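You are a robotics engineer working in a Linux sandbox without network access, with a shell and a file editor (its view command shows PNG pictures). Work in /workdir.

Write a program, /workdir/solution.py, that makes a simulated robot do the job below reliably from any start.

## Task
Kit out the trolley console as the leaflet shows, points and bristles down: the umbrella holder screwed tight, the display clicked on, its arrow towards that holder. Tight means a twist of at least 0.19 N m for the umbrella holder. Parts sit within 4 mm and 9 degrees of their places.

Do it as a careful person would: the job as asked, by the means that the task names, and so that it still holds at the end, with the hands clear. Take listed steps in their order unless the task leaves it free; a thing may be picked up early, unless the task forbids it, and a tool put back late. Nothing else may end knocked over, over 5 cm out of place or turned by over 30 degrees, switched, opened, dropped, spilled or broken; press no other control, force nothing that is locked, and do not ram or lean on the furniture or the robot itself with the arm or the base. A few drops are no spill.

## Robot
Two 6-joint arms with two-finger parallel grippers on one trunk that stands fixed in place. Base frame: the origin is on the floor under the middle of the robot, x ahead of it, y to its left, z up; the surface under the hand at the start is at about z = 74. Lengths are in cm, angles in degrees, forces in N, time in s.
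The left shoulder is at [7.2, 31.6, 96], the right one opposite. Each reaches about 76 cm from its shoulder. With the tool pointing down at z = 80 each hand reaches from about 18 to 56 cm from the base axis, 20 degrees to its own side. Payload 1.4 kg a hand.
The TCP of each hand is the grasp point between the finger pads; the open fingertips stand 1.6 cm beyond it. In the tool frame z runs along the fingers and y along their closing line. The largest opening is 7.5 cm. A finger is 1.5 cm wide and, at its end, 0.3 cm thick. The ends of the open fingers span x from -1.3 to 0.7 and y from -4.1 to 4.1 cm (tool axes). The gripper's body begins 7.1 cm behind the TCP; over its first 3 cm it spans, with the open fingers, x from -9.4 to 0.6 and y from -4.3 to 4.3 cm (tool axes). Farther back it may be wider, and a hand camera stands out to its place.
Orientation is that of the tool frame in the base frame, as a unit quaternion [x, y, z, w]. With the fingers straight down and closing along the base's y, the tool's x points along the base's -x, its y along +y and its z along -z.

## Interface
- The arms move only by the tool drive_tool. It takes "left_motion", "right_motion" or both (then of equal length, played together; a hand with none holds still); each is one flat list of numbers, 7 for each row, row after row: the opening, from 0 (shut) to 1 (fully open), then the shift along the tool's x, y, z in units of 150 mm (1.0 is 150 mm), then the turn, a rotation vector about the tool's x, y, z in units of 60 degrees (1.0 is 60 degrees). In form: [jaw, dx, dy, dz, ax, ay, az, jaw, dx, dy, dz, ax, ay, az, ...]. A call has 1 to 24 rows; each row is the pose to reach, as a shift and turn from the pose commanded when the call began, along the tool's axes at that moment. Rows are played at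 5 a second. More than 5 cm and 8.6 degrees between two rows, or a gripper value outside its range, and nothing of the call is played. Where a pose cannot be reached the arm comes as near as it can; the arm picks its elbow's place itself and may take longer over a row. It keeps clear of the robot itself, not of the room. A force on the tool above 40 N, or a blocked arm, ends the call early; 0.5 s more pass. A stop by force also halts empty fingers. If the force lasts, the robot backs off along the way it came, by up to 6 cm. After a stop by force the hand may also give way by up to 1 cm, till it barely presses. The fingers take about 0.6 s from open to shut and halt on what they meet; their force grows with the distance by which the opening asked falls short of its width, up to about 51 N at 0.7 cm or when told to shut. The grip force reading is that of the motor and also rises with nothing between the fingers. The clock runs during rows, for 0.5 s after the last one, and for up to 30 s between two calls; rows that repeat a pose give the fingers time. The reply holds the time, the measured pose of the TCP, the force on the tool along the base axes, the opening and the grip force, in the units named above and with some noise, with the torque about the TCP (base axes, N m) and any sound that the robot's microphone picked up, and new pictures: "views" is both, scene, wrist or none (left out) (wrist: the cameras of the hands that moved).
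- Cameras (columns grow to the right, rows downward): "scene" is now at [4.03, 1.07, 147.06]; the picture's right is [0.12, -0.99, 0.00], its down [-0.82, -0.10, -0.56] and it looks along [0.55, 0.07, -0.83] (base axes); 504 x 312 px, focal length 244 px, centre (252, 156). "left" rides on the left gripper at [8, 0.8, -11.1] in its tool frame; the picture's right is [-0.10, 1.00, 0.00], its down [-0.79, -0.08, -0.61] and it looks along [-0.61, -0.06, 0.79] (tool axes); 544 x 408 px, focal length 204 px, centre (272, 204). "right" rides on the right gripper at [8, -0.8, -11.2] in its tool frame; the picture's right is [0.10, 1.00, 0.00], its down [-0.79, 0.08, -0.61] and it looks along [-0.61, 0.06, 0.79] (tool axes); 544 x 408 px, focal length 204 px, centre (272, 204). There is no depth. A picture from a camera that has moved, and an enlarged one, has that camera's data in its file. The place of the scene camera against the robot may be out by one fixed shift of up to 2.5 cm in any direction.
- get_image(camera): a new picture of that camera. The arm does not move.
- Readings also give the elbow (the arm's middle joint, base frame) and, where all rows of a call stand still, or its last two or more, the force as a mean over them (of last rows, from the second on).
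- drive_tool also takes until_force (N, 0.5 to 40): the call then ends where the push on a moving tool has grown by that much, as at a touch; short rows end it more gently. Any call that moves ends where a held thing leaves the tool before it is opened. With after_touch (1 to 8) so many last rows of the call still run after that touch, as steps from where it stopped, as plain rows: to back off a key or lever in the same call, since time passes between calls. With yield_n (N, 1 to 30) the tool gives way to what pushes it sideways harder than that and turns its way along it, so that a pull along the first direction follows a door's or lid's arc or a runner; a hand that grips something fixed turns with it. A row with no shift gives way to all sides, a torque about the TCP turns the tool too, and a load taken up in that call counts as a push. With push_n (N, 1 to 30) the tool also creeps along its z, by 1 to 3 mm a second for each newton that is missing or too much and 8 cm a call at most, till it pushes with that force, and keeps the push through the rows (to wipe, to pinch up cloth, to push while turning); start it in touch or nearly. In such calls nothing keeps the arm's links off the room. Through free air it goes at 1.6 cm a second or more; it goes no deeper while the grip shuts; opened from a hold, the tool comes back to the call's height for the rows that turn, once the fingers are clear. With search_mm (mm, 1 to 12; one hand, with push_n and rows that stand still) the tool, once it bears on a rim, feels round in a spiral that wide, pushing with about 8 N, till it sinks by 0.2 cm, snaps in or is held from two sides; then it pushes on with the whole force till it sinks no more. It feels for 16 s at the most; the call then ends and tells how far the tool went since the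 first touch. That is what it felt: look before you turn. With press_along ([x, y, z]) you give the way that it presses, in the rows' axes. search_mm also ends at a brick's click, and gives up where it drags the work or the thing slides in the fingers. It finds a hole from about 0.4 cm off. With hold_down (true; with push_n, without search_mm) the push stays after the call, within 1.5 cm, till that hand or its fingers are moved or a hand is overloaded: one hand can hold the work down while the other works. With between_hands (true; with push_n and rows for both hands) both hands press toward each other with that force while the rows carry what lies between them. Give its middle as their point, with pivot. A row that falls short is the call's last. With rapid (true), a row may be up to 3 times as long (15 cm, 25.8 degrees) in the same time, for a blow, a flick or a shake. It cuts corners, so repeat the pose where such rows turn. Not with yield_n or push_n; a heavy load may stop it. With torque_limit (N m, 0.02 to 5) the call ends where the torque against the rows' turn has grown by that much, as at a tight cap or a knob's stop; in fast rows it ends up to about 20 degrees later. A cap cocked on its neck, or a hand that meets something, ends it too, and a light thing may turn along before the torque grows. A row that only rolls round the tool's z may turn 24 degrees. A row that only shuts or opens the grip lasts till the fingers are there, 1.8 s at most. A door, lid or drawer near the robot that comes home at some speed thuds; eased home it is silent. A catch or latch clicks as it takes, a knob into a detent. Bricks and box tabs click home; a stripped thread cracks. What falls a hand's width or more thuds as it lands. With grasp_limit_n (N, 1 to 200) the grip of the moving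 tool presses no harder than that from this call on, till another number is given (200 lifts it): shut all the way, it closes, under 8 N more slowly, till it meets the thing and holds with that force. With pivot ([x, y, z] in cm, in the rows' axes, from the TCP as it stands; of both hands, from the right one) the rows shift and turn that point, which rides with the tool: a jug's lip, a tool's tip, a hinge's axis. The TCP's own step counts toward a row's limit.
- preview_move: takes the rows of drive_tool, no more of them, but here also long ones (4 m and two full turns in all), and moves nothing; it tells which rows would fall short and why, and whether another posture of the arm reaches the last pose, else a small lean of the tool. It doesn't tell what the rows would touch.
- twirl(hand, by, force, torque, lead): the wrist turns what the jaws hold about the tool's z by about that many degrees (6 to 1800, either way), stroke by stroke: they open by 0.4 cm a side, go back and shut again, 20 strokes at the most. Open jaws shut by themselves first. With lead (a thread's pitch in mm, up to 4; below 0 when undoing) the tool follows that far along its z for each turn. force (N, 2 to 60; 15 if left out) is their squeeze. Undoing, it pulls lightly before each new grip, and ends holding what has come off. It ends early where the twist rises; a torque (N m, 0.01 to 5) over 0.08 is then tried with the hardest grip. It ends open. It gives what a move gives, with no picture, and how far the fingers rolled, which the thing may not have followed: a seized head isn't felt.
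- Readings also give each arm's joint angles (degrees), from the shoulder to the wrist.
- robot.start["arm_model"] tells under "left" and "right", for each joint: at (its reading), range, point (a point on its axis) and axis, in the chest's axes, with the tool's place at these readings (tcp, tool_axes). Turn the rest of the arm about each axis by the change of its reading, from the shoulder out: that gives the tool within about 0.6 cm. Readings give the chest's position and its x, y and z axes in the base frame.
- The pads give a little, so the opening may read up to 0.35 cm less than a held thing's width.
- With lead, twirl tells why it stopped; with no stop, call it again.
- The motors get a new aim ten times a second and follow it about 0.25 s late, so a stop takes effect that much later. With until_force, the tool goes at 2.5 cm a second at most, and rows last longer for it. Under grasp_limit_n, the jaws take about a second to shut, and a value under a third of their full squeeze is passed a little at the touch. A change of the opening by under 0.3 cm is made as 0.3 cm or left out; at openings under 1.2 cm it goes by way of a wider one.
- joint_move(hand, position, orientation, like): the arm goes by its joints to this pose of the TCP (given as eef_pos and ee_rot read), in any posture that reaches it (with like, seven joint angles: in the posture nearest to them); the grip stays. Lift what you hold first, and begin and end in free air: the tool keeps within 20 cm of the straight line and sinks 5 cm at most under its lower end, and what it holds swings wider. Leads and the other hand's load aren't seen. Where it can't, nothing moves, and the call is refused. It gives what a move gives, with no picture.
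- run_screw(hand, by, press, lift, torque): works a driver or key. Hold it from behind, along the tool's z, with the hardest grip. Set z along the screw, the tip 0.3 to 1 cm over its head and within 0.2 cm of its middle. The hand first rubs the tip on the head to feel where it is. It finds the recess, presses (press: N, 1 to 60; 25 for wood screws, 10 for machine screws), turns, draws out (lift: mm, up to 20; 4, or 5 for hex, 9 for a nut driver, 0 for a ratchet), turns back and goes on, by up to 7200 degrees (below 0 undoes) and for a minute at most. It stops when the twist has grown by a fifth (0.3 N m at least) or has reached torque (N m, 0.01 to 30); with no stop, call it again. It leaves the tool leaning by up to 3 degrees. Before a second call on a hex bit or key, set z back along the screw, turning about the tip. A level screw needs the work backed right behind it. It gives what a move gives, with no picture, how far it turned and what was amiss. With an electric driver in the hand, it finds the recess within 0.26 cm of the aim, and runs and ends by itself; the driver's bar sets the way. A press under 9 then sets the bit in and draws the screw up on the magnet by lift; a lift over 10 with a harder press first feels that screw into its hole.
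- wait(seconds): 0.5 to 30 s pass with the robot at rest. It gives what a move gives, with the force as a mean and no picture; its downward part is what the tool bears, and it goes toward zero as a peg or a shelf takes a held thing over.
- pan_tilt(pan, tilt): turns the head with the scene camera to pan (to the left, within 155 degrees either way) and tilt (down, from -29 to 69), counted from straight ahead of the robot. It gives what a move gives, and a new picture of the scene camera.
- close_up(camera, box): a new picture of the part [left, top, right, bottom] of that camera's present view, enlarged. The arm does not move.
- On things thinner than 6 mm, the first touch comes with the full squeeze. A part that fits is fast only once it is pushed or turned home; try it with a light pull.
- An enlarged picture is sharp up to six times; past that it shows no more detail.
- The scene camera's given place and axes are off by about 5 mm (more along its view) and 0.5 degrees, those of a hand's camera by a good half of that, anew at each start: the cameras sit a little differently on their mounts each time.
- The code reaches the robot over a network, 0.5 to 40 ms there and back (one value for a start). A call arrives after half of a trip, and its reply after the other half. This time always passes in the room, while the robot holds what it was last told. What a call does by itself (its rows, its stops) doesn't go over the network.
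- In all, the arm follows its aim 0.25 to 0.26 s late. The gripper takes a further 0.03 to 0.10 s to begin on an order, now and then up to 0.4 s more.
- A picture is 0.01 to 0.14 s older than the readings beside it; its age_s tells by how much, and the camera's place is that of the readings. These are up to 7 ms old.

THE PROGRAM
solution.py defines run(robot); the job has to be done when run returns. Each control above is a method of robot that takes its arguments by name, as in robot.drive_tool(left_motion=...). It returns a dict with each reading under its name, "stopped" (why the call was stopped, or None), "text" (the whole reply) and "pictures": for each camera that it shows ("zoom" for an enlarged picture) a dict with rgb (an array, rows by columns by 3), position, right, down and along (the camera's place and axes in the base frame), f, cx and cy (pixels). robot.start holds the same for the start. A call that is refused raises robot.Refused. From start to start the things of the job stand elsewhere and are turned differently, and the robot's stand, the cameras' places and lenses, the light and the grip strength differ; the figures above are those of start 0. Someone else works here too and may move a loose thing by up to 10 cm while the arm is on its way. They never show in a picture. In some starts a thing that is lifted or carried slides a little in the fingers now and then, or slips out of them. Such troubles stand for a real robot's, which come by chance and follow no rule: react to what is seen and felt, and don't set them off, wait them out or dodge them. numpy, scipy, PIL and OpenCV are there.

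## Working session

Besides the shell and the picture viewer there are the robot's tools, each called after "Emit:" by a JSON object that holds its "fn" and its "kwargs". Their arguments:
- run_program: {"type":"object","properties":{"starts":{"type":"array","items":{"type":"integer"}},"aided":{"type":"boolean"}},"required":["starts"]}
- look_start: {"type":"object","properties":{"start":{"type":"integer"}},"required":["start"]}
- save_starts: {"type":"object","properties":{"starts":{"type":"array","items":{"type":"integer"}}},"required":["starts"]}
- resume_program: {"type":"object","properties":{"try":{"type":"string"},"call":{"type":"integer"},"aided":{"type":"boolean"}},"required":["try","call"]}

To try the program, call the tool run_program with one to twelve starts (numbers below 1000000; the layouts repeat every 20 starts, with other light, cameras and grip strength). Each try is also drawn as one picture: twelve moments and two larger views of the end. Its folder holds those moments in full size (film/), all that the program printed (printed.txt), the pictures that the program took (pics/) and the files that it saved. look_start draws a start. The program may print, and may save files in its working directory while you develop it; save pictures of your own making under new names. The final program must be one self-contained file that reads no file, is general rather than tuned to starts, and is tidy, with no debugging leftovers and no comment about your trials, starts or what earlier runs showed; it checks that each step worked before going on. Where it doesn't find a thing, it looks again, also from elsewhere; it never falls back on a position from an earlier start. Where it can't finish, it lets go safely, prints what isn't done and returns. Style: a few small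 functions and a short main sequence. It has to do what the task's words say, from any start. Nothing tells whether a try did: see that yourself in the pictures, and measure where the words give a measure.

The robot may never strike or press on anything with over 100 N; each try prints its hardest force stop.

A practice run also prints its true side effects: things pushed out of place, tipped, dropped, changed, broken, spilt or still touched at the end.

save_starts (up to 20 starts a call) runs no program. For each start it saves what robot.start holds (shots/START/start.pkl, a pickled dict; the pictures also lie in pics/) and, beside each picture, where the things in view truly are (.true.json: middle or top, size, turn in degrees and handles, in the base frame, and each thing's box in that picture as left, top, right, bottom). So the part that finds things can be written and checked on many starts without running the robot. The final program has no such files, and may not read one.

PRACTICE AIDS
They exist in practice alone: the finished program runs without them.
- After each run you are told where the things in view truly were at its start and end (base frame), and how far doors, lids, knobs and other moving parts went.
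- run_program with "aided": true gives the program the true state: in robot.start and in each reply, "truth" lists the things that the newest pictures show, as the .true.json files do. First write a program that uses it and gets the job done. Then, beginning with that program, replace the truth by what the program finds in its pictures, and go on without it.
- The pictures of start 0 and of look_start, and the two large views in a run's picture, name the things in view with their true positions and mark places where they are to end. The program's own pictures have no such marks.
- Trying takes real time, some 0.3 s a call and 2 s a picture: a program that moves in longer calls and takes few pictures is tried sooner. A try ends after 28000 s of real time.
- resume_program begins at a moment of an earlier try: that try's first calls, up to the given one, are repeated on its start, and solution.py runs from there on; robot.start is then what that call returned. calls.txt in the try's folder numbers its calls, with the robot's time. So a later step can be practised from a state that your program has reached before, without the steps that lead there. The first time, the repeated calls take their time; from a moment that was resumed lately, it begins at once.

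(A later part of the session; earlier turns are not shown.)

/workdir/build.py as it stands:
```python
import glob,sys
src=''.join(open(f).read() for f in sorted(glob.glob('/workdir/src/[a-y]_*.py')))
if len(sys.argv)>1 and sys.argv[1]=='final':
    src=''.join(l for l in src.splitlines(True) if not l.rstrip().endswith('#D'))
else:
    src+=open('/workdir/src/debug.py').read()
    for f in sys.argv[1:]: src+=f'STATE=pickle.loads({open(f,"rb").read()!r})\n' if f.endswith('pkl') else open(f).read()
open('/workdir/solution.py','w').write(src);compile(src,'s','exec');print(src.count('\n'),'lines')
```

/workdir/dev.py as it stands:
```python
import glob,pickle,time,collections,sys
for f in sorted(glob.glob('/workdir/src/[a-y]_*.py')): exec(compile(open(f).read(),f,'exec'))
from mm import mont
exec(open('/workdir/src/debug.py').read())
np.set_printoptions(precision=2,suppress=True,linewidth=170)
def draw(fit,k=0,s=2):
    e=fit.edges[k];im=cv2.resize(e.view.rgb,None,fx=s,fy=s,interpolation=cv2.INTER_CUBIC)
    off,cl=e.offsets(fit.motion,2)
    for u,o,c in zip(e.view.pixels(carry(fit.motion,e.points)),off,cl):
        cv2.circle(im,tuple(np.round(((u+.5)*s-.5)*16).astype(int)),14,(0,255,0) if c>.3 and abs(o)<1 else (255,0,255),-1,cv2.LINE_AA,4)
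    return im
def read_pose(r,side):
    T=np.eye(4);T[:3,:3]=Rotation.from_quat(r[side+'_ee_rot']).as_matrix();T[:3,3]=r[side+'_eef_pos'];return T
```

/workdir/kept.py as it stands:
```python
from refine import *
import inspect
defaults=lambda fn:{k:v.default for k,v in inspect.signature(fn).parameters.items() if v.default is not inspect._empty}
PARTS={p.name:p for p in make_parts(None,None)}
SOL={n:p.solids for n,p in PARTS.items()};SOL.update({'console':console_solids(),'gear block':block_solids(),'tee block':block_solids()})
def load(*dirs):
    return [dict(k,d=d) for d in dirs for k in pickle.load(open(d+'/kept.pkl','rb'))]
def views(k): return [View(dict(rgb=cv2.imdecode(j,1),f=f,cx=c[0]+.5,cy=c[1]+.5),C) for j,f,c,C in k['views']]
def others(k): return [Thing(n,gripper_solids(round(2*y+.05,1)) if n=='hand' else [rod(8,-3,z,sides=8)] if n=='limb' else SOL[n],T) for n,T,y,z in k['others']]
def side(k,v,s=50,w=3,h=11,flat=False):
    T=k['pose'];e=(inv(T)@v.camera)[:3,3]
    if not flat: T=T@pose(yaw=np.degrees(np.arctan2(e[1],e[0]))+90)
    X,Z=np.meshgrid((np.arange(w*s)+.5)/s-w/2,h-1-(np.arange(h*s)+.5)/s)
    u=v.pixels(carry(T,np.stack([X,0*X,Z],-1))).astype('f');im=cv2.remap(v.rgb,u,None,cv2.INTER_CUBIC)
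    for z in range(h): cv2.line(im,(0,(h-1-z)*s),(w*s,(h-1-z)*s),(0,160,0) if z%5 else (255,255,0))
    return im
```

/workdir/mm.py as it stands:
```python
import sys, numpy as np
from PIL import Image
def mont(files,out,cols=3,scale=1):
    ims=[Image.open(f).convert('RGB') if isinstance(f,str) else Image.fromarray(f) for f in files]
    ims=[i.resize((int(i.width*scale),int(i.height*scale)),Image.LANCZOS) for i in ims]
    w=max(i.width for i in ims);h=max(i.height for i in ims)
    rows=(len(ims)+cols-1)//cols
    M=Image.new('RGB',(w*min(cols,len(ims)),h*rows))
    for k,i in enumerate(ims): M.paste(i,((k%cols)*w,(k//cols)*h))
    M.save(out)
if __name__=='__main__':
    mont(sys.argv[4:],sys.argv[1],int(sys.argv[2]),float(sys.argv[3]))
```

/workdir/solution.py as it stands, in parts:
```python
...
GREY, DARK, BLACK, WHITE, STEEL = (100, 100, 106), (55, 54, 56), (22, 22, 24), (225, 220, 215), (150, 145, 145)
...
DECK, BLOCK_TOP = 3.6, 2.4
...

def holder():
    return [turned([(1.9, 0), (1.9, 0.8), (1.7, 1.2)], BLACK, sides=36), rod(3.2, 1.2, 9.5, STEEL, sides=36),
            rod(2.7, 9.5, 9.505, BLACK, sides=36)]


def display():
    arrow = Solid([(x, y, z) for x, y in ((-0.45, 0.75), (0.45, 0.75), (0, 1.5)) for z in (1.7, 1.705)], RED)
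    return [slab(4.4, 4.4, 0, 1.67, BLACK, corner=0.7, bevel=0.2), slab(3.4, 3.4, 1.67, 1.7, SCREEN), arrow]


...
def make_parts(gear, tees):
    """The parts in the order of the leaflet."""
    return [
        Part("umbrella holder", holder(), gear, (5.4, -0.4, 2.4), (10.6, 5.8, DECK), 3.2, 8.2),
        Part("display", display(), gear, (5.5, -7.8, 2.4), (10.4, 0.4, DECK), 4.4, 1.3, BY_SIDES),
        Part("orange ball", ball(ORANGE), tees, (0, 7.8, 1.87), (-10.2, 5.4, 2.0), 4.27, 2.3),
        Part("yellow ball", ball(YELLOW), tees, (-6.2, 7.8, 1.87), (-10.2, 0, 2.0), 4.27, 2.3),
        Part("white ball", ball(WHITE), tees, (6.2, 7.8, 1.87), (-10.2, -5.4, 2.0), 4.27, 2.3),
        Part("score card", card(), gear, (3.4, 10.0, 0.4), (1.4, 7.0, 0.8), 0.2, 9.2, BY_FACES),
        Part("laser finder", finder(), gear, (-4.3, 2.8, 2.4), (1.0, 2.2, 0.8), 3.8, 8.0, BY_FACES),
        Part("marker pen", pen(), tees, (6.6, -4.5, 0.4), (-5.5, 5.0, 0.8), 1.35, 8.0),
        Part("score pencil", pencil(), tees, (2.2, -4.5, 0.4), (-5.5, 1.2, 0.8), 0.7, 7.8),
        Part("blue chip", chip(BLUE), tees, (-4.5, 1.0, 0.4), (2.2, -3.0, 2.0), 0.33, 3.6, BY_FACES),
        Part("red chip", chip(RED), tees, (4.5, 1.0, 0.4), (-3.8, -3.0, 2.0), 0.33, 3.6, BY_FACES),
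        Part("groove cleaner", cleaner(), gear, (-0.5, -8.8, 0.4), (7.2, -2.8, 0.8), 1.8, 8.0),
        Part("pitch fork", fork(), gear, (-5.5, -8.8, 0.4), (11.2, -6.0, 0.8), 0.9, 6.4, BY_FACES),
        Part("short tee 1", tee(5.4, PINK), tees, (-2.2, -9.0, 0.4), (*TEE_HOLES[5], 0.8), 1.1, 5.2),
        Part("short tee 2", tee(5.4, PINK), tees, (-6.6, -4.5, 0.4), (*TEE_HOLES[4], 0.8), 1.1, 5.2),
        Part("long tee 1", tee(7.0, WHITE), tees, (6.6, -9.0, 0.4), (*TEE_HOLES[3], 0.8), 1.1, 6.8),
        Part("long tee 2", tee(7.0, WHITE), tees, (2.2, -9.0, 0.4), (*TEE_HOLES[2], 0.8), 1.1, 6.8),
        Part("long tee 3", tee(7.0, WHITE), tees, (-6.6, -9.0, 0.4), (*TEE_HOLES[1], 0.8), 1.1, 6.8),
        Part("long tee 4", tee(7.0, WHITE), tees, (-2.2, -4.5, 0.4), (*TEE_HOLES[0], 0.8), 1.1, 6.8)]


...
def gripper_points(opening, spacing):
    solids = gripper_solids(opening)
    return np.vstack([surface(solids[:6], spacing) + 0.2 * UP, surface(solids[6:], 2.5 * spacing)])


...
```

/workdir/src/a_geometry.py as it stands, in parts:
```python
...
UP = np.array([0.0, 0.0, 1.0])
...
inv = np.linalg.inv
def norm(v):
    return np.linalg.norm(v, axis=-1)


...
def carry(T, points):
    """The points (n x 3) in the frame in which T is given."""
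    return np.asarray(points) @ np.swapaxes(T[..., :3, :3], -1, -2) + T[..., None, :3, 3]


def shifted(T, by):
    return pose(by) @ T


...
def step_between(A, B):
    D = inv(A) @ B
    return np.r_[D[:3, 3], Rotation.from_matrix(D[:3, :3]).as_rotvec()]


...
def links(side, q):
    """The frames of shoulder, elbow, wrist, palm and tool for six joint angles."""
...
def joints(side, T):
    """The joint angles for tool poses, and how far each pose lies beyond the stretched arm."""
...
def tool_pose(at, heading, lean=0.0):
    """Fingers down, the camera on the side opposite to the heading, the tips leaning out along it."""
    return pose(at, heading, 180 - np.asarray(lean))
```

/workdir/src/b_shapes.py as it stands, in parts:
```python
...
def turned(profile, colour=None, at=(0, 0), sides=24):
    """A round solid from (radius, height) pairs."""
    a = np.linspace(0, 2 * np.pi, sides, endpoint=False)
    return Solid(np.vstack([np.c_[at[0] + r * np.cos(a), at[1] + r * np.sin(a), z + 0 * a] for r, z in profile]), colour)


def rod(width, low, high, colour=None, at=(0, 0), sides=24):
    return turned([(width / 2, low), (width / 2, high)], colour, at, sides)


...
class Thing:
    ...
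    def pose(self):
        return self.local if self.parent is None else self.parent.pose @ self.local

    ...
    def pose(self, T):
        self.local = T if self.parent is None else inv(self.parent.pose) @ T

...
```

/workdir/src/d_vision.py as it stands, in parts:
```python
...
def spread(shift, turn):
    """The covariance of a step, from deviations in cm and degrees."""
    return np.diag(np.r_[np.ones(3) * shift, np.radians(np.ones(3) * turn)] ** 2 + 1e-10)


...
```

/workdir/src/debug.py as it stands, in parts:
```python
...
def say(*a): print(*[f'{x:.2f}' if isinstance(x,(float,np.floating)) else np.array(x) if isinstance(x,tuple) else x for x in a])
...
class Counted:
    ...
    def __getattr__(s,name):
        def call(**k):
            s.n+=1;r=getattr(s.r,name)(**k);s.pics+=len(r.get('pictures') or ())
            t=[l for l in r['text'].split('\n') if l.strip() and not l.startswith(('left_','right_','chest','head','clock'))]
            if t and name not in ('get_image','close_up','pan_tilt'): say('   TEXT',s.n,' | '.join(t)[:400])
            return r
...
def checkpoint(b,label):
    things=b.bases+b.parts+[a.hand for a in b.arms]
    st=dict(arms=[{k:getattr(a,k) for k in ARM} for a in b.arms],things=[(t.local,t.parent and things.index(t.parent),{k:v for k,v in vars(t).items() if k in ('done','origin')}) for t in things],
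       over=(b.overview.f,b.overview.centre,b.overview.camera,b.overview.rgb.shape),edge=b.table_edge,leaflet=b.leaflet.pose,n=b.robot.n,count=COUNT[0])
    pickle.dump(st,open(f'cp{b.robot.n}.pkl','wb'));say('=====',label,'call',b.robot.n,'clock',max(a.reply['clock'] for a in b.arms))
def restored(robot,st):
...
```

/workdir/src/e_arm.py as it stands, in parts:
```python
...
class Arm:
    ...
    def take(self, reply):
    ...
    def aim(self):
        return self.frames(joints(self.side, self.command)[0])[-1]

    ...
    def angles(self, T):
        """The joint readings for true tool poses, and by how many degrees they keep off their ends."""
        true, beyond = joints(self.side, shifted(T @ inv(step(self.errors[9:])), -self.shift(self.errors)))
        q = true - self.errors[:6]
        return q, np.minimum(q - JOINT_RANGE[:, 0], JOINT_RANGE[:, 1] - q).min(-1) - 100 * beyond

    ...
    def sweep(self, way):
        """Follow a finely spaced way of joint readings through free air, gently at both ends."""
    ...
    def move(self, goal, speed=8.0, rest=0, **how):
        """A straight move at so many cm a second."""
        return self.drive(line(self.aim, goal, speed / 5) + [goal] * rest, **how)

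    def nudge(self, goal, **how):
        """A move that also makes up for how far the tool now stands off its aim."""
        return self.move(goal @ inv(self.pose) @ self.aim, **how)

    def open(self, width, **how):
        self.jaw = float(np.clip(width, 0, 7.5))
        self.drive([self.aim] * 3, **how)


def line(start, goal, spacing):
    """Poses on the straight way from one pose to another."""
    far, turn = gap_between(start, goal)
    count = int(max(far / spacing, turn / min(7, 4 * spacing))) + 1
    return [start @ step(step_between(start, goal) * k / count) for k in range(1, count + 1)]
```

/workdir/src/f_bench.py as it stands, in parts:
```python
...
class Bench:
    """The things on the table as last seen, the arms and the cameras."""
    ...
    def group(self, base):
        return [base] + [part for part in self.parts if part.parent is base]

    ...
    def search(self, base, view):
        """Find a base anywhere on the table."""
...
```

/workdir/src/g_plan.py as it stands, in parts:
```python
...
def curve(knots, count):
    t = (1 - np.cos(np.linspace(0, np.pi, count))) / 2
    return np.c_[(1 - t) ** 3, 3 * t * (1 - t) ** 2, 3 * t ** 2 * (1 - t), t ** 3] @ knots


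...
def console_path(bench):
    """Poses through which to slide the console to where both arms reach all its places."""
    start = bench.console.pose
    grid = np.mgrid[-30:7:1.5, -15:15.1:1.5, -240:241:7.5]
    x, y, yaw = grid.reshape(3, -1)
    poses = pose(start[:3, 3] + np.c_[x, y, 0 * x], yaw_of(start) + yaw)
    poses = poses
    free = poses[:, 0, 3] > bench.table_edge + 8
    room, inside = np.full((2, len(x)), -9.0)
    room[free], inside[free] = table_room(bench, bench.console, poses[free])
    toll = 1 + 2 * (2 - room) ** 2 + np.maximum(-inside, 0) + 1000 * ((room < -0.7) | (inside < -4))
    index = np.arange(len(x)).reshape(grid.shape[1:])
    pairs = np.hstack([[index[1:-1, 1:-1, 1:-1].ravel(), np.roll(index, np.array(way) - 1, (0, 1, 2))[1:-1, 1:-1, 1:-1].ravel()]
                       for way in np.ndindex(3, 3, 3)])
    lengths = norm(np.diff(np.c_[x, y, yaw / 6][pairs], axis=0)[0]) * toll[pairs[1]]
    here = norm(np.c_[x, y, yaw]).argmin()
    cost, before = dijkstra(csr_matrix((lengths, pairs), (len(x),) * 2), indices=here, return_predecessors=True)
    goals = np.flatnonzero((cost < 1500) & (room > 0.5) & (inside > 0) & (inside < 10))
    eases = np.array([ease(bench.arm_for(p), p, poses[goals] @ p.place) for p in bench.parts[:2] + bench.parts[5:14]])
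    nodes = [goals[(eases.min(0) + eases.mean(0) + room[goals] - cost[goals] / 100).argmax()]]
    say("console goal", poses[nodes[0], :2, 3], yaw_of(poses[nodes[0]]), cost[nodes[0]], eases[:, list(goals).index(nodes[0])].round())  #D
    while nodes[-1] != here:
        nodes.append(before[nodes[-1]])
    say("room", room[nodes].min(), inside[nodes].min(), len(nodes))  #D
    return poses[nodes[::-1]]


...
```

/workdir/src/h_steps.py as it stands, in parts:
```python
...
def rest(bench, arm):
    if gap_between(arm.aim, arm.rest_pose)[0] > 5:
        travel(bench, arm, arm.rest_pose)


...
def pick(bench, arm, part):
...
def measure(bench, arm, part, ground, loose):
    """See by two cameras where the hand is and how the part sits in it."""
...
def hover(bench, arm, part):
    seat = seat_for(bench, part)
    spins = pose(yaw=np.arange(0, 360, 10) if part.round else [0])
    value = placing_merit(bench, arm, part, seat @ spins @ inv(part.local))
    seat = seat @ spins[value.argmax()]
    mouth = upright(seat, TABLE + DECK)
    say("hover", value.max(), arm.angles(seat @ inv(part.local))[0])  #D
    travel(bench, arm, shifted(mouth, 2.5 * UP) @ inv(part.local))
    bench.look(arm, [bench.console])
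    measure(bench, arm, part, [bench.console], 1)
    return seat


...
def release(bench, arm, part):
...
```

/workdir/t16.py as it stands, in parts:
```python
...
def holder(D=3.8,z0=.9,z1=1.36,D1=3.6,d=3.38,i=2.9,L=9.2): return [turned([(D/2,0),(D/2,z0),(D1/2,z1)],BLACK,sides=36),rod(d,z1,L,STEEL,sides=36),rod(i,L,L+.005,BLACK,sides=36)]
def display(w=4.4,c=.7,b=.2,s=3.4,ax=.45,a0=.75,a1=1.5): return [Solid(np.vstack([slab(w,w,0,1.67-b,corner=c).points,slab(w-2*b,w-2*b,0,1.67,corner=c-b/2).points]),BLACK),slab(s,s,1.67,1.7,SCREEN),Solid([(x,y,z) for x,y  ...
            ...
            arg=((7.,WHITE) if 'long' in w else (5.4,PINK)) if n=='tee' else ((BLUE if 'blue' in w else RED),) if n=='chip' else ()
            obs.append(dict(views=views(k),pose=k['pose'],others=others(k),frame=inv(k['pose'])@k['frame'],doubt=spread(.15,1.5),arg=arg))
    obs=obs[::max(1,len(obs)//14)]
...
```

View /workdir/pics/a.png

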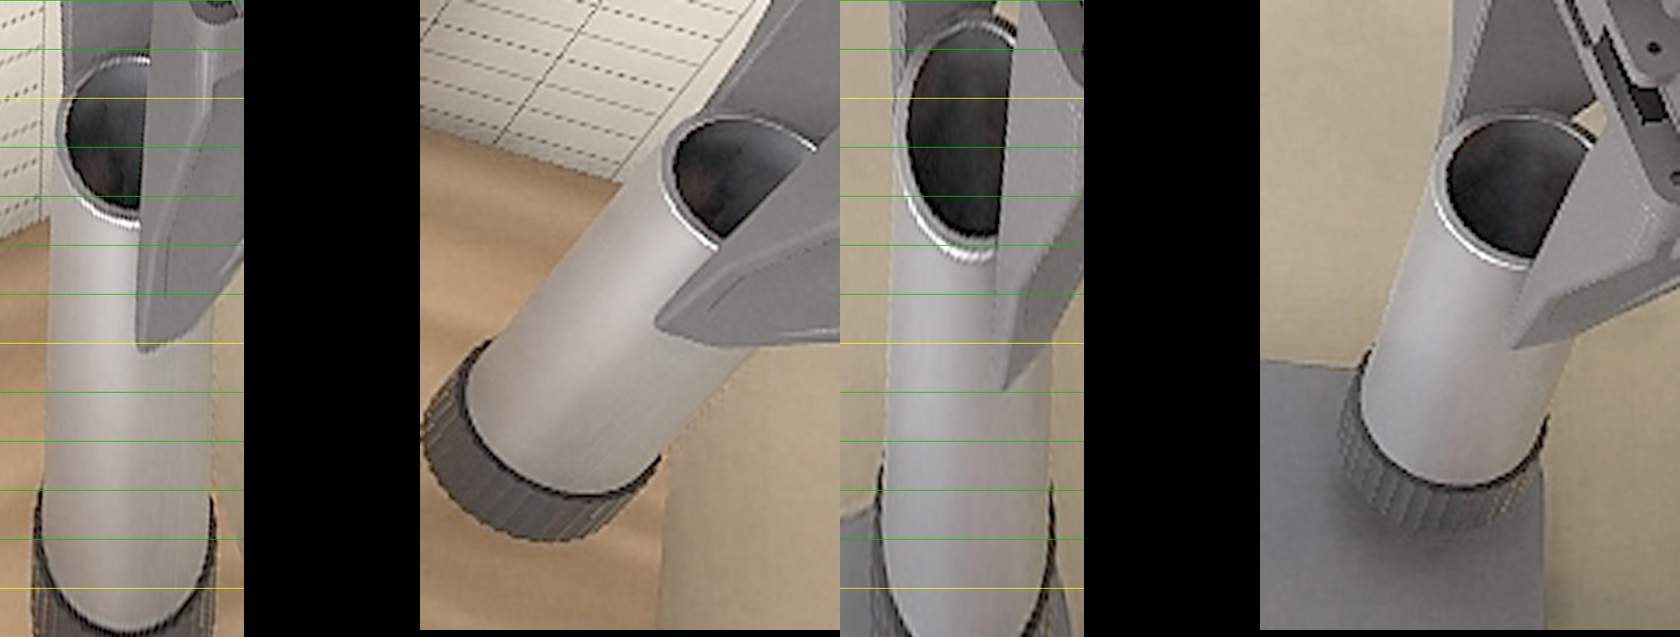

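```bash
cd /workdir && python3 - <<'E'
import re
s=open('t16.py').read()
s=re.sub(r'def holder\(.*\n',"def holder(D=3.8,z1=1.6,d=3.38,i=2.95,b=.1): return [rod(D,0,z1,(40,40,42),sides=36),turned([(d/2,z1),(d/2,9.5-b),(d/2-b,9.5)],STEEL,sides=36),rod(i,9.5,9.505,BLACK,sides=36)]\n",s)
s=s.replace("doubt=spread(.15,1.5)","doubt=spread(.3,2)")
open('t16.py','w').write(s)
E
python3 t16.py runs/010_start17 holder
```

```text
holder 0.572 0.572 0.587 0.602 0.606 0.604 0.605 0.604 0.597 0.6 D=3.788, z1=1.617, d=3.400, i=3.002, b=0.105
sd [0.02 0.05 0.01 0.02 0.02]
```

View /workdir/pics/a.png

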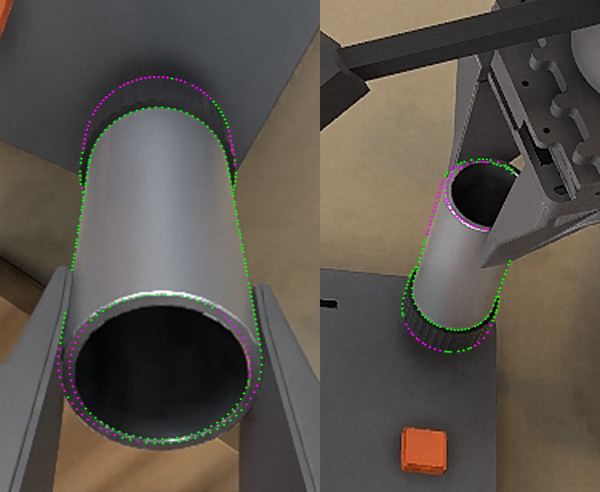

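```bash
cd /workdir && python3 - <<'E'
s=open('src/c_kit.py').read()
a=s.index('def holder():');b=s.index('def display():')
s=s[:a]+'''def holder():
    return [rod(3.8, 0, 1.6, BLACK, sides=36), turned([(1.7, 1.6), (1.7, 9.4), (1.6, 9.5)], STEEL, sides=36),
            rod(3.0, 9.5, 9.505, BLACK, sides=36)]


'''+s[b:]
s=s.replace("(10.6, 5.8, DECK), 3.2, 8.2)","(10.6, 5.8, DECK), 3.4, 8.0)")
open('src/c_kit.py','w').write(s)
s=open('src/debug.py').read()
s=s.replace("if l.strip() and not l","if l.strip() and 'joints allow' not in l and not l")
open('src/debug.py','w').write(s)
s=open('src/g_plan.py').read()
s=s.replace("    poses = poses\n","")
open('src/g_plan.py','w').write(s)
s=open('src/h_steps.py').read()
s=s.replace("""    seat = seat @ spins[value.argmax()]
""","""    if part is bench.parts[0]:
        value = -abs(arm.angles(seat @ spins @ inv(part.local))[0][:, 5] + 20)
    seat = seat @ spins[value.argmax()]
""")
open('src/h_steps.py','w').write(s)
E
cat > src/exp2.py <<'E'
@guarded
def run(robot):
    global LEANS
    b=restored(robot,STATE)
    a=b.right;L0=LEANS
    for p,top in zip(b.parts[:2],(1.3,.6)):
        LEANS=L0*(top<1)
        checkpoint(b,p.name)
        pick(b,a,p);seat=hover(b,a,p)
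        for h in (.6,.3,.2):
            a.nudge(shifted(seat,(top+h)*UP)@inv(p.local),speed=3);measure(b,a,p,[b.console],.3)
            say('servo',step_between(seat,p.pose)*[1,1,1,57,57,57],a.force)
        checkpoint(b,'above')
        for k in range(14):
            a.move(shifted(a.aim,-.2*UP));say('down',step_between(seat,p.pose)*[1,1,1,57,57,57],a.pose[2,3]-a.aim[2,3],a.force,a.moment)
            if a.force[2]>(4 if top>1 else 32): break
        measure(b,a,p,[b.console],.3);say('at',step_between(seat,p.pose)*[1,1,1,57,57,57])
        checkpoint(b,'touch')
        if top>1:
          for k in range(6):
            a.take(robot.twirl(hand='right',by=360,lead=2,torque=.3,force=30));a.command=a.read;a.jaw=a.opening
            say('twirl',step_between(seat,p.pose)*[1,1,1,57,57,57],a.force,a.moment,a.reply['stopped'],a.reply['right_joint angles'],a.reply['clock'])
            measure(b,a,p,[b.console],.5);say('at',step_between(seat,p.pose)*[1,1,1,57,57,57])
            if a.reply['stopped']: break
          print(a.reply.keys())
        else: a.move(a.pose)
        release(b,a,p)
    for o in b.arms: rest(b,o)
E
python3 build.py runs/010_start17/cp56.pkl src/exp2.py; sed -n 50,60p runs/010_start17/calls.txt | cut -c1-150
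```

```text
1199 lines
50 98.7 s drive_tool
51 104.1 s drive_tool
52 109.5 s drive_tool
53 110.8 s drive_tool
54 110.8 s close_up
55 111.1 s close_up
56 111.3 s close_up
57 117.3 s drive_tool
58 118.0 s drive_tool
59 118.0 s get_image
60 119.0 s drive_tool
```

Emit:
{"fn": "resume_program", "kwargs": {"try": "010_start17", "call": 56, "aided": true}}

```text
start 17: the program ran to its end; ended at 203 s after 64 calls; force stops 0; side effects: none; picture: runs/011_start17/film.png
truly, at the start (base frame, cm): trolley console middle [49.5, 0.1, 76.4], turned 0.0 degrees; match ball middle [47.6, 16.5, 78.0], turned -179.0 degrees; match ball middle [47.4, 28.9, 78.0], turned -129.0 degrees; match ball middle [47.5, 22.7, 78.0], turned -79.0 degrees; long tee middle [30.6, 29.1, 77.9], turned -89.0 degrees; long tee middle [30.8, 20.3, 77.9], turned -89.0 degrees; long tee middle [30.9, 15.9, 77.9], turned -89.0 degrees; long tee middle [35.2, 24.7, 77.9], turned -89.0 degrees; short tee middle [30.7, 24.7, 77.1], turned -89.0 degrees; short tee middle [35.1, 29.1, 77.1], turned -89.0 degrees; score pencil middle [35.2, 20.4, 78.9], turned -89.0 degrees; marker pen middle [35.4, 15.9, 79.2], turned -89.0 degrees; marker chip middle [40.8, 18.2, 76.4], turned -89.0 degrees; marker chip middle [40.7, 27.2, 76.4], turned -89.0 degrees; pitch fork middle [36.5, -26.5, 78.2], turned -111.0 degrees; groove cleaner middle [34.6, -31.2, 78.9], turned -111.0 degrees
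truly, at the end (base frame, cm): trolley console middle [34.1, -2.5, 76.4], turned -97.0 degrees; match ball middle [47.6, 16.5, 78.0], turned -179.0 degrees; match ball middle [47.4, 28.9, 78.0], turned -129.0 degrees; match ball middle [47.5, 22.7, 78.0], turned -79.0 degrees; long tee middle [30.6, 29.1, 77.9], turned -89.0 degrees; long tee middle [30.8, 20.3, 77.9], turned -89.0 degrees; long tee middle [30.9, 15.9, 77.9], turned -89.0 degrees; long tee middle [35.2, 24.7, 77.9], turned -89.0 degrees; short tee middle [30.7, 24.7, 77.1], turned -89.0 degrees; short tee middle [35.1, 29.1, 77.1], turned -89.0 degrees; score pencil middle [35.2, 20.4, 78.9], turned -89.0 degrees; marker pen middle [35.4, 15.9, 79.2], turned -89.0 degrees; marker chip middle [40.8, 18.2, 76.4], turned -89.0 degrees; marker chip middle [40.7, 27.2, 76.4], turned -89.0 degrees; pitch fork middle [36.5, -26.5, 78.2], turned -111.0 degrees; groove cleaner middle [34.6, -31.2, 78.9], turned -111.0 degrees
```

```bash
cd /workdir && ls runs | tail -2; ./lg 17 | grep -v -E '\] look|route' | cut -c1-260
```

```text
010_start17
011_start17
===== umbrella holder call 57 clock 112.30
umbrella holder heading 0 lean 0 merit 46.30
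 reach [.08 .02 -.13 -.21 .38 -.1] [-.5 .1 .8]
 reach [.02 -.03 .04 -.01 -.08 -.15] [-2.8 .5 -.5]
gripped 3.30 54.70
 [17] umbrella holder .70 451 [-.08 -.02 .08 .48 -.02 .13]
lifted 3.30 [.6 -.4 -2.8] [-. .06 -.16]
hover -2.98 [29.15 31.88 90.4 56.27 .1 -22.98]
 [20] umbrella holder .58 429 [.03 .01 -.04 .06 -.06 .17]
 [22] umbrella holder .55 426 [-.02 .01 .03 -.05 .05 .02]
servo [-.07 .06 1.84 .09 .26 .25] [1.8 .7 .]
 [24] umbrella holder .57 426 [.02 -. -.02 .03 -.03 .01]
servo [.01 .07 1.59 -.04 -.07 .04] [1.7 .9 -.3]
 [26] umbrella holder .57 429 [.01 -. -.01 -.03 -.03 .01]
servo [.06 .05 1.59 -.05 -.14 .03] [1.1 -.2 -.8]
===== above call 84 clock 142.70
down [.08 .03 1.41 .03 -.22 -.06] .03 [-2.4 -.6 -.2] [-.01 .02 .02]
down [.01 .06 1.22 -.07 -.17 -.05] .04 [-.1 -.2 .7] [-.04 .05 -.02]
down [.05 .06 1.08 .08 -.12 .1] .10 [.4 -.5 -.1] [. .02 -.02]
down [.03 .05 .76 -.02 -.07 .1] -.02 [-4. -2.4 -.8] [.03 .07 -.03]
down [.05 .04 .58 -.07 -.17 -.05] .00 [1. 1. -.2] [-.05 .26 -.02]
down [.09 .02 .51 -.02 -.32 .1] .14 [5.2 1.5 5.6] [.11 .41 -.08]
 [28] umbrella holder .58 428 [.01 . -. -.06 .61 .02]
at [-.02 -.02 .56 -.15 .29 .02]
===== touch call 92 clock 147.60
 TEXT 93 fingers rolled: 123.0 | strokes: 5 | stopped: the arm has no room for the strokes
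twirl [-.44 .05 .24 .68 1.32 -148.49] [-3.7 -1.4 -.1] [.08 -.29 .] the arm has no room for the strokes [20.4, 19.1, .0, 108.5, 51.0, 90.5, 117.7] 178.30
 [30] umbrella holder .67 433 [.33 -.02 -.15 -.18 -.2 .09]
at [-.01 -.01 .46 .06 .48 -148.52]
dict_keys(['stopped', 'text', 'clock', 'left_eef_pos', 'left_ee_rot', 'left_force', 'left_moment', 'left_gripper_width', 'left_grasp_force', 'left_joint angles', 'left_elbow', 'right_eef_pos', 'right_ee_rot', 'right_force', 'right_moment', 'right_gripper_width
 [32] seated umbrella holder .67 417 [.02 .01 .45 -.11 -.04 .81]
===== display call 99 clock 181.60
display heading 90 lean 46 merit 36.76
 TEXT 101 right hand out of reach, approached as far as the arm can: row 1 (row 1: the arm would meet the robot's body; short by .4 cm and 2.0 degrees)
resync [2.51 8.26]
 TEXT 103 right hand out of reach, approached as far as the arm can: row 1 (row 1: the arm would meet the robot's body; short by 1.5 cm and 5.0 degrees)
 TEXT 104 right hand out of reach, approached as far as the arm can: row 1 (row 1: the arm would meet the robot's body; short by .7 cm and .0 degrees)
 reach [-2.23 -.79 -5. -2.24 6.07 6.67] [-2.1 -.4 1.4]
 TEXT 106 right hand out of reach, approached as far as the arm can: row 1 (row 1: the arm would meet the robot's body; short by 1.4 cm and 2.0 degrees)
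 reach [-2.22 -.79 -5. -2.26 6.05 6.68] [-.3 -.7 .4]
 TEXT 108 right hand out of reach, approached as far as the arm can: row 1 (row 1: the arm would meet the robot's body; short by 1.4 cm and 2.0 degrees)
 reach [-2.22 -.79 -4.99 -2.27 6.04 6.68] [-1.3 -1. .3]
 TEXT 110 right hand out of reach, approached as far as the arm can: row 1 (row 1: the arm would meet the robot's body; short by 1.3 cm and 2.0 degrees)
 reach [-2.22 -.79 -4.99 -2.28 6.03 6.68] [-.4 .1 1.2]
 TEXT 112 right hand out of reach, approached as far as the arm can: row 1 (row 1: the arm would meet the robot's body; short by 1.4 cm and 2.0 degrees)
gripped .00 42.60
 [40] display .14 341 [-.31 -. -.12 -.35 -5.87 -.01]
lifted .00 [.7 .8 -2.2] [-13.48 3.14 21.6]
hover 30.80 [42.74 -2.1 143.57 11.22 24.65 51.15]
 TEXT 118 right hand out of reach, approached as far as the arm can: row 17 (row 17: joint 4 at its end (1 is at the shoulder); short by .7 cm and 1.0 degrees)
resync [39.59 36.29]
Traceback (most recent call last):
 File "solution.py", line 1167, in run
 try: fn(robot)
 ~~^^^^^^^
 File "solution.py", line 1180, in run
 pick(b,a,p);seat=hover(b,a,p)
 ~~~~~^^^^^^^
 File "solution.py", line 1095, in hover
 bench.look(arm, [bench.console])
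 ~~~~~~~~~~^^^^^^^^^^^^^^^^^^^^^^
 File "solution.py", line 784, in look
 raise Trouble("things are not where they were")
<run_path>.Trouble: things are not where they were

real 86.57 cpu 5.73 pics 30
 
```

View /workdir/runs/011_start17/film.png

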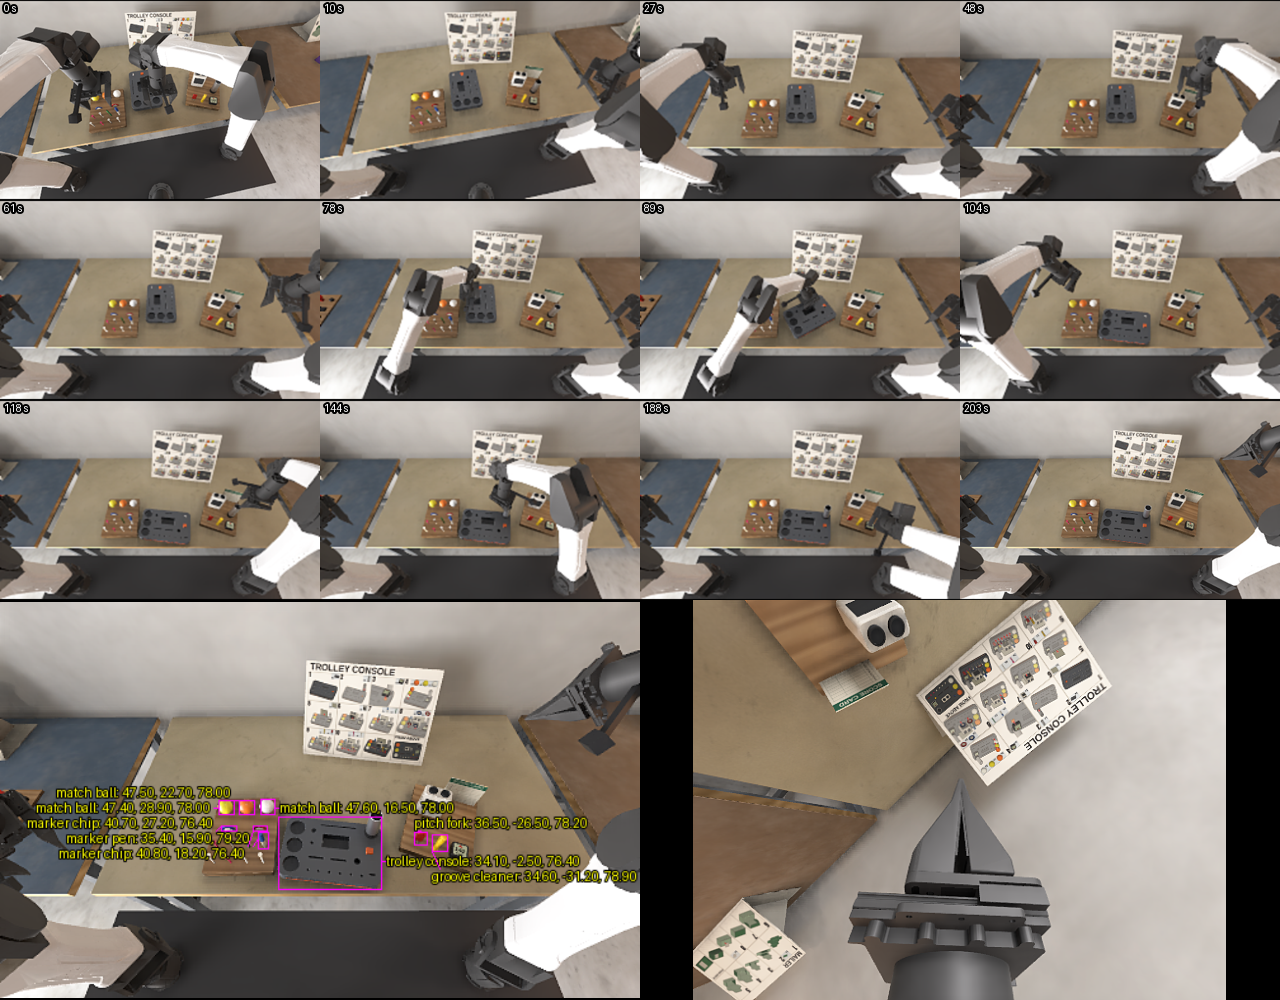

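```bash
cd /workdir && cat > src/exp3.py <<'E'
@guarded
def run(robot):
    b=Bench(robot)
    for a in b.arms: a.sweep(curve(a.angles(np.array([a.aim, a.aim, a.rest_pose, a.rest_pose]))[0], 400))
    rng=np.random.default_rng(1);out=[]
    for a,s,n in ((b.right,-1,500),(b.left,1,200)):
        goal=tool_pose([42,25*s,95],0,20)
        a.sweep(curve(a.angles(np.array([a.aim, a.aim, goal, goal]))[0], 400))
        q0=joints(a.side,a.command)[0]
        while n:
            T=tool_pose([rng.uniform(12,50),s*rng.uniform(-20,55),rng.uniform(76,100)],rng.uniform(-150,150),rng.uniform(-5,70))
            q,sl=a.angles(T)
            if sl<1: continue
            n-=1
            Q=np.linspace(q0,q,25)[1:];steps=np.array([step_between(a.command,T) for T in links(a.side,Q)[-1]])
            rows=np.c_[np.ones(24),steps[:,:3]/15,np.degrees(steps[:,3:])/60]
            try: r=robot.r.preview_move(**{a.side+'_motion':rows.round(5).ravel().tolist()});t=r['text']
            except robot.Refused as e: t='REF '+str(e)
            out.append((a.side,Q,t))
        print(r.keys())
        a.sweep(curve(a.angles(np.array([a.aim, a.aim, a.rest_pose, a.rest_pose]))[0], 400))
    pickle.dump(out,open('prev.pkl','wb'))
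E
python3 build.py src/exp3.py
```

```text
1192 lines
```

Emit:
{"fn": "run_program", "kwargs": {"starts": [17], "aided": true}}

```text
start 17: the program ran to its end; ended at 57 s after 707 calls; force stops 0; side effects: none; picture: runs/012_start17/film.png
truly, at the start (base frame, cm): trolley console middle [49.5, 0.1, 76.4], turned 0.0 degrees; match ball middle [47.6, 16.5, 78.0], turned -179.0 degrees; match ball middle [47.4, 28.9, 78.0], turned -129.0 degrees; match ball middle [47.5, 22.7, 78.0], turned -79.0 degrees; long tee middle [30.6, 29.1, 77.9], turned -89.0 degrees; long tee middle [30.8, 20.3, 77.9], turned -89.0 degrees; long tee middle [30.9, 15.9, 77.9], turned -89.0 degrees; long tee middle [35.2, 24.7, 77.9], turned -89.0 degrees; short tee middle [30.7, 24.7, 77.1], turned -89.0 degrees; short tee middle [35.1, 29.1, 77.1], turned -89.0 degrees; score pencil middle [35.2, 20.4, 78.9], turned -89.0 degrees; marker pen middle [35.4, 15.9, 79.2], turned -89.0 degrees; marker chip middle [40.8, 18.2, 76.4], turned -89.0 degrees; marker chip middle [40.7, 27.2, 76.4], turned -89.0 degrees; pitch fork middle [36.5, -26.5, 78.2], turned -111.0 degrees; groove cleaner middle [34.6, -31.2, 78.9], turned -111.0 degrees
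truly, at the end (base frame, cm): trolley console middle [49.5, 0.1, 76.4], turned 0.0 degrees; match ball middle [47.6, 16.5, 78.0], turned -179.0 degrees; match ball middle [47.4, 28.9, 78.0], turned -129.0 degrees; match ball middle [47.5, 22.7, 78.0], turned -79.0 degrees; long tee middle [30.6, 29.1, 77.9], turned -89.0 degrees; long tee middle [30.8, 20.3, 77.9], turned -89.0 degrees; long tee middle [30.9, 15.9, 77.9], turned -89.0 degrees; long tee middle [35.2, 24.7, 77.9], turned -89.0 degrees; short tee middle [30.7, 24.7, 77.1], turned -89.0 degrees; short tee middle [35.1, 29.1, 77.1], turned -89.0 degrees; score pencil middle [35.2, 20.4, 78.9], turned -89.0 degrees; marker pen middle [35.4, 15.9, 79.2], turned -89.0 degrees; marker chip middle [40.8, 18.2, 76.4], turned -89.0 degrees; marker chip middle [40.7, 27.2, 76.4], turned -89.0 degrees; pitch fork middle [36.5, -26.5, 78.2], turned -111.0 degrees; groove cleaner middle [34.6, -31.2, 78.9], turned -111.0 degrees
```

```bash
cd /workdir && ./lg 17 | head; cat > t18.py <<'E'
from dev import *
import re
O=pickle.load(open('runs/012_start17/prev.pkl','rb'))
C=collections.Counter(re.sub(r'[\d.]+','#',t)[:150] for _,_,t in O)
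for k,v in C.most_common(12): print(v,k)
print([t for _,_,t in O if 'body' in t][0][:900])
E
python3 t18.py
```

```text
dict_keys(['stopped', 'text', 'every row is in reach', 'truth', 'pictures'])
dict_keys(['stopped', 'text', 'every row is in reach', 'truth', 'pictures'])
real 68.14 cpu 2.94 pics 0
 
620 every row is in reach
16 right hand would fall short: row #, # (row #: the arm would meet the robot's body; short by # cm and # degrees; no clear posture reaches the last pose
12 right hand would fall short: row # (row #: the arm would meet the robot's body; short by # cm and # degrees; no clear posture reaches the last pose fr
10 right hand would fall short: row #, #, #, # (row #: the arm would meet the robot's body; short by # cm and # degrees; no clear posture reaches the las
8 right hand would fall short: row #, #, # (row #: the arm would meet the robot's body; short by # cm and # degrees; no clear posture reaches the last p
8 left hand would fall short: row #, #, #, # (row #: the arm would meet the robot's body; short by # cm and # degrees; no clear posture reaches the last
5 left hand would fall short: row #, # (row #: the arm would meet the robot's body; short by # cm and # degrees; no clear posture reaches the last pose 
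4 right hand would fall short: row #, #, #, #, #, # (row #: the arm would meet the robot's body; short by # cm and # degrees; no clear posture reaches t
3 right hand would fall short: row #, #, #, #, # (row #: the arm would meet the robot's body; short by # cm and # degrees; no clear posture reaches the 
3 left hand would fall short: row # (row #: the arm would meet the robot's body; short by # cm and # degrees; no clear posture reaches the last pose fro
2 right hand would fall short: row #, #, #, #, #, #, #, # (row #: the arm would meet the robot's body; short by # cm and # degrees; no clear posture rea
2 right hand would fall short: row #, #, #, #, #, #, # (row #: the arm would meet the robot's body; short by # cm and # degrees; no clear posture reache
right hand would fall short: row 21, 22, 23, 24 (row 21: the arm would meet the robot's body; short by 0.5 cm and 0.0 degrees; no clear posture reaches the last pose from here)
```

```bash
cd /workdir && cat > t18.py <<'E'
from dev import *
import re
O=pickle.load(open('runs/012_start17/prev.pkl','rb'))
good=[];bad=[]
def feats(side,q):
    sh,el,wr,pa,T=links(side,q);cam=carry(T,[[8.5,0,-12]])[0]
    return np.r_[q,cam*[1,1 if side=='left' else -1,1],carry(inv(sh),[cam])[0],T[:3,3]*[1,1 if side=='left' else -1,1]]
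for side,Q,t in O:
    m=re.search(r'short: row (\d+)',t);n=int(m.group(1))-1 if m else 24
    good+=[feats(side,q) for q in Q[:n]]
    if m and 'body' in t: bad.append(feats(side,Q[n]))
    elif m: print(t)
good,bad=np.array(good),np.array(bad)
np.set_printoptions(precision=0)
print(bad[np.argsort(bad[:,7])][::2])
pickle.dump((good,bad),open('selfc.pkl','wb'))
E
python3 t18.py | sed 's/\. / /g; s/  */ /g'
```

```text
[[ 75 52 67 59 47 75 13 -14 86 34 5 27 27 -13 84.]
 [ 70 39 99 1 39 34 18 -10 84 39 3 15 31 -15 84.]
 [ -72 60 55 64 -0 58 30 -7 92 24 11 33 25 -14 80.]
 [ 72 29 106 41 18 77 7 -6 90 31 10 10 18 -5 82.]
 [ -65 42 111 -16 33 29 25 -3 78 39 3 10 20 -17 77.]
 [ -71 20 117 38 -20 -75 6 -2 91 28 -10 5 18 -1 82.]
 [ 65 30 112 5 20 26 17 -1 85 32 4 6 29 -8 81.]
 [ 68 28 119 -15 -8 -7 19 -0 84 33 -1 4 22 -15 82.]
 [ 66 30 119 -7 16 18 16 1 83 32 3 3 27 -9 79.]
 [ 98 8 125 26 54 64 -1 1 90 28 3 -2 12 -5 90.]
 [ 69 40 88 42 -2 -18 21 2 92 26 -4 16 22 -9 81.]
 [ -64 19 125 -6 -14 -14 17 3 87 28 -2 -0 27 -7 84.]
 [ 71 11 120 32 13 36 8 6 94 21 6 2 18 -1 86.]
 [ 69 -4 135 40 19 64 4 8 94 17 9 -3 16 8 86.]
 [ 62 26 114 33 -9 -56 28 9 90 26 -10 6 23 -0 80.]
 [ 70 3 142 1 18 22 10 10 88 18 3 -7 20 1 84.]
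 [ 58 12 136 19 8 31 10 12 89 17 6 -3 20 7 80.]
 [ 62 -2 150 12 29 47 8 13 87 14 6 -10 22 11 81.]
 [ 58 10 140 8 7 17 12 14 87 16 3 -6 22 6 80.]
 [ -21 -11 155 32 -9 -73 14 15 91 10 -11 -7 21 23 81.]
 [ -63 -3 139 14 3 4 14 15 92 15 1 -5 19 3 86.]
 [ 63 14 121 44 -0 -31 20 16 96 16 -7 4 20 7 84.]
 [ -38 -3 154 24 -4 -47 8 16 91 8 -9 -6 18 18 79.]
 [ 64 -15 147 21 8 15 9 18 93 9 3 -6 18 8 87.]
 [ -37 23 129 40 48 95 30 18 82 28 5 -4 20 7 80.]
 [ 24 -0 153 -0 19 29 18 20 86 13 4 -10 31 22 80.]
 [ 66 -3 131 46 -2 -25 16 20 99 11 -5 2 16 10 87.]
 [ 12 -12 159 11 28 49 17 21 86 8 6 -12 27 30 81.]
 [ 51 -5 141 29 -20 -49 22 22 92 14 -8 -5 19 9 85.]
 [ 17 -27 145 66 -2 30 6 23 102 3 7 5 14 25 90.]
 [ -19 -18 144 41 -2 -10 12 26 97 6 -2 -1 23 24 87.]
 [ 38 -2 149 33 2 -87 29 29 93 17 -13 -3 24 22 81.]
 [ -27 -34 149 32 12 18 15 31 95 5 3 -4 24 42 90.]
 [ -19 6 151 24 8 101 30 34 88 21 12 -6 25 25 77.]
 [ 19 -9 155 29 -15 -63 21 35 90 9 -10 -8 22 24 81.]
 [ -48 -18 158 22 -5 -15 8 36 91 2 -3 -6 18 43 82.]
 [ -34 5 152 -11 -7 -10 18 40 85 14 -2 -10 31 45 80.]
 [ 3 -16 155 42 -4 -105 25 41 94 15 -12 -7 22 32 82.]
 [ -45 9 148 -13 -2 -0 19 42 84 17 0 -9 29 52 80.]
 [ -63 -5 145 36 -12 -72 4 50 93 15 -11 -5 15 48 83.]]
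```

```bash
cd /workdir && cat > t19.py <<'E'
from dev import *
import re
O=pickle.load(open('runs/012_start17/prev.pkl','rb'))
P=gripper_points(7.5,1.2)
G=[];B=[]
def pts(side,q):
    sh,el,wr,pa,T=links(side,q);p=carry(T,P)
    u=carry(inv(sh),p);d=norm(u-np.clip(u[:,2:],-8,26)*UP).min()
    return p,d
for side,Q,t in O:
    m=re.search(r'short: row (\d+)',t);n=int(m.group(1))-1 if m else 24
    G+=[pts(side,q) for q in Q[max(n-3,0):n]]
    if m: B.append(pts(side,Q[n]))
gp,gd=np.array([g[0] for g in G]),np.array([g[1] for g in G]);bp,bd=np.array([g[0] for g in B]),np.array([g[1] for g in B])
im=np.full((600,600,3),255,'u1')
for p in gp.reshape(-1,3):
    cv2.circle(im,(int((p[0]+5)*15),int((110-p[2])*15)),1,(0,0,0),-1)
for x in range(0,35,5): cv2.line(im,((x+5)*15,0),((x+5)*15,600),(255,0,0));cv2.putText(im,str(x),((x+5)*15,15),0,.5,(255,0,0))
for z in range(70,110,5): cv2.line(im,(0,(110-z)*15),(600,(110-z)*15),(255,0,0));cv2.putText(im,str(z),(0,(110-z)*15),0,.5,(255,0,0))
mont([im],'pics/a.png',1)
print(np.sort(gd)[:10],np.sort(bd)[:20])
print(np.sort(np.where(bp[...,2]<92,bp[...,0],99).min(1)))
E
python3 t19.py
```

```text
[1.51 2.04 2.27 2.32 2.7  3.1  3.2  3.73 3.74 3.88] [0.44 0.92 1.79 2.58 3.21 3.48 3.49 3.54 3.61 3.88 4.38 5.16 5.75 6.29 6.68 7.22 7.63 8.16 8.38 8.65]
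[-3.82  2.31  3.62  4.12  4.8   5.74  6.37  6.71  6.95  6.99  7.04  7.32  7.5   7.8   9.77  9.82 10.3  10.32 10.36 10.56 10.8  10.81 11.08 11.24 11.56 12.23 12.27 12.32
 12.32 12.52 12.84 12.84 13.02 13.07 13.12 13.13 13.14 13.14 13.18 13.2  13.27 13.39 13.52 13.53 13.59 13.6  13.66 13.74 13.76 13.86 13.99 14.18 14.19 14.22 14.33 14.46
 14.65 14.68 14.83 14.85 14.87 14.88 15.18 15.21 15.22 15.56 15.6  15.71 15.73 15.77 15.86 16.08 16.13 16.24 16.4  16.51 17.92 18.85 19.6  21.22]
```

View /workdir/pics/a.png

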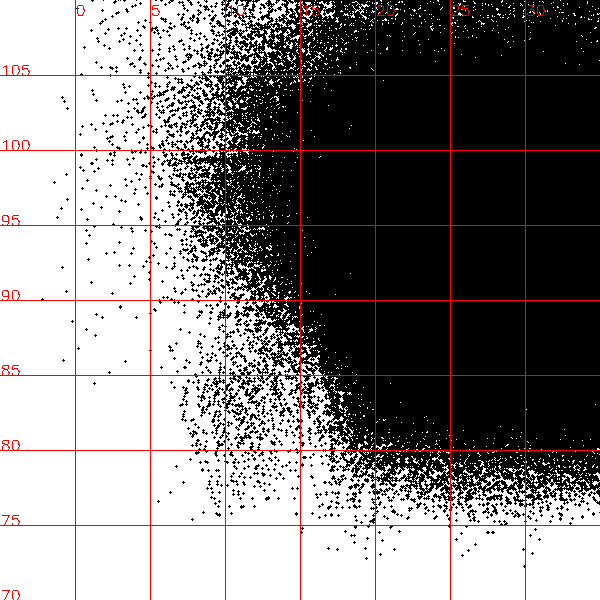

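```bash
cd /workdir && cat >> t19.py <<'E'
im=np.full((600,1000,3),255,'u1')
for p in gp.reshape(-1,3):
    if 84<p[2]<89: cv2.circle(im,(int(abs(p[1])*15),int((p[0]+5)*15)),1,(0,0,0),-1)
for x in range(0,35,5): cv2.line(im,(0,(x+5)*15),(1000,(x+5)*15),(255,0,0));cv2.putText(im,str(x),(0,(x+5)*15),0,.5,(255,0,0))
for y in range(0,70,10): cv2.line(im,(y*15,0),(y*15,600),(255,0,0));cv2.putText(im,str(y),(y*15,15),0,.5,(255,0,0))
mont([im],'pics/a.png',1,.7)
for X,Z,R in ((17,91,7),(18,92,8),(19,92,9),(18,92,10),(17.5,91.5,12)):
    hit=lambda p,d:((p[...,0]<X)&(p[...,2]<Z)).any(1)|(d<R)
    print(X,Z,R,hit(bp,bd).mean(),hit(gp,gd).mean(),bd[~hit(bp,bd)])
E
python3 t19.py | tail -5
```

```text
17 91 7 0.9875 0.17 [15.04]
18 92 8 1.0 0.23285714285714285 []
19 92 9 1.0 0.26571428571428574 []
18 92 10 1.0 0.2523809523809524 []
17.5 91.5 12 0.9875 0.25857142857142856 [15.04]
```

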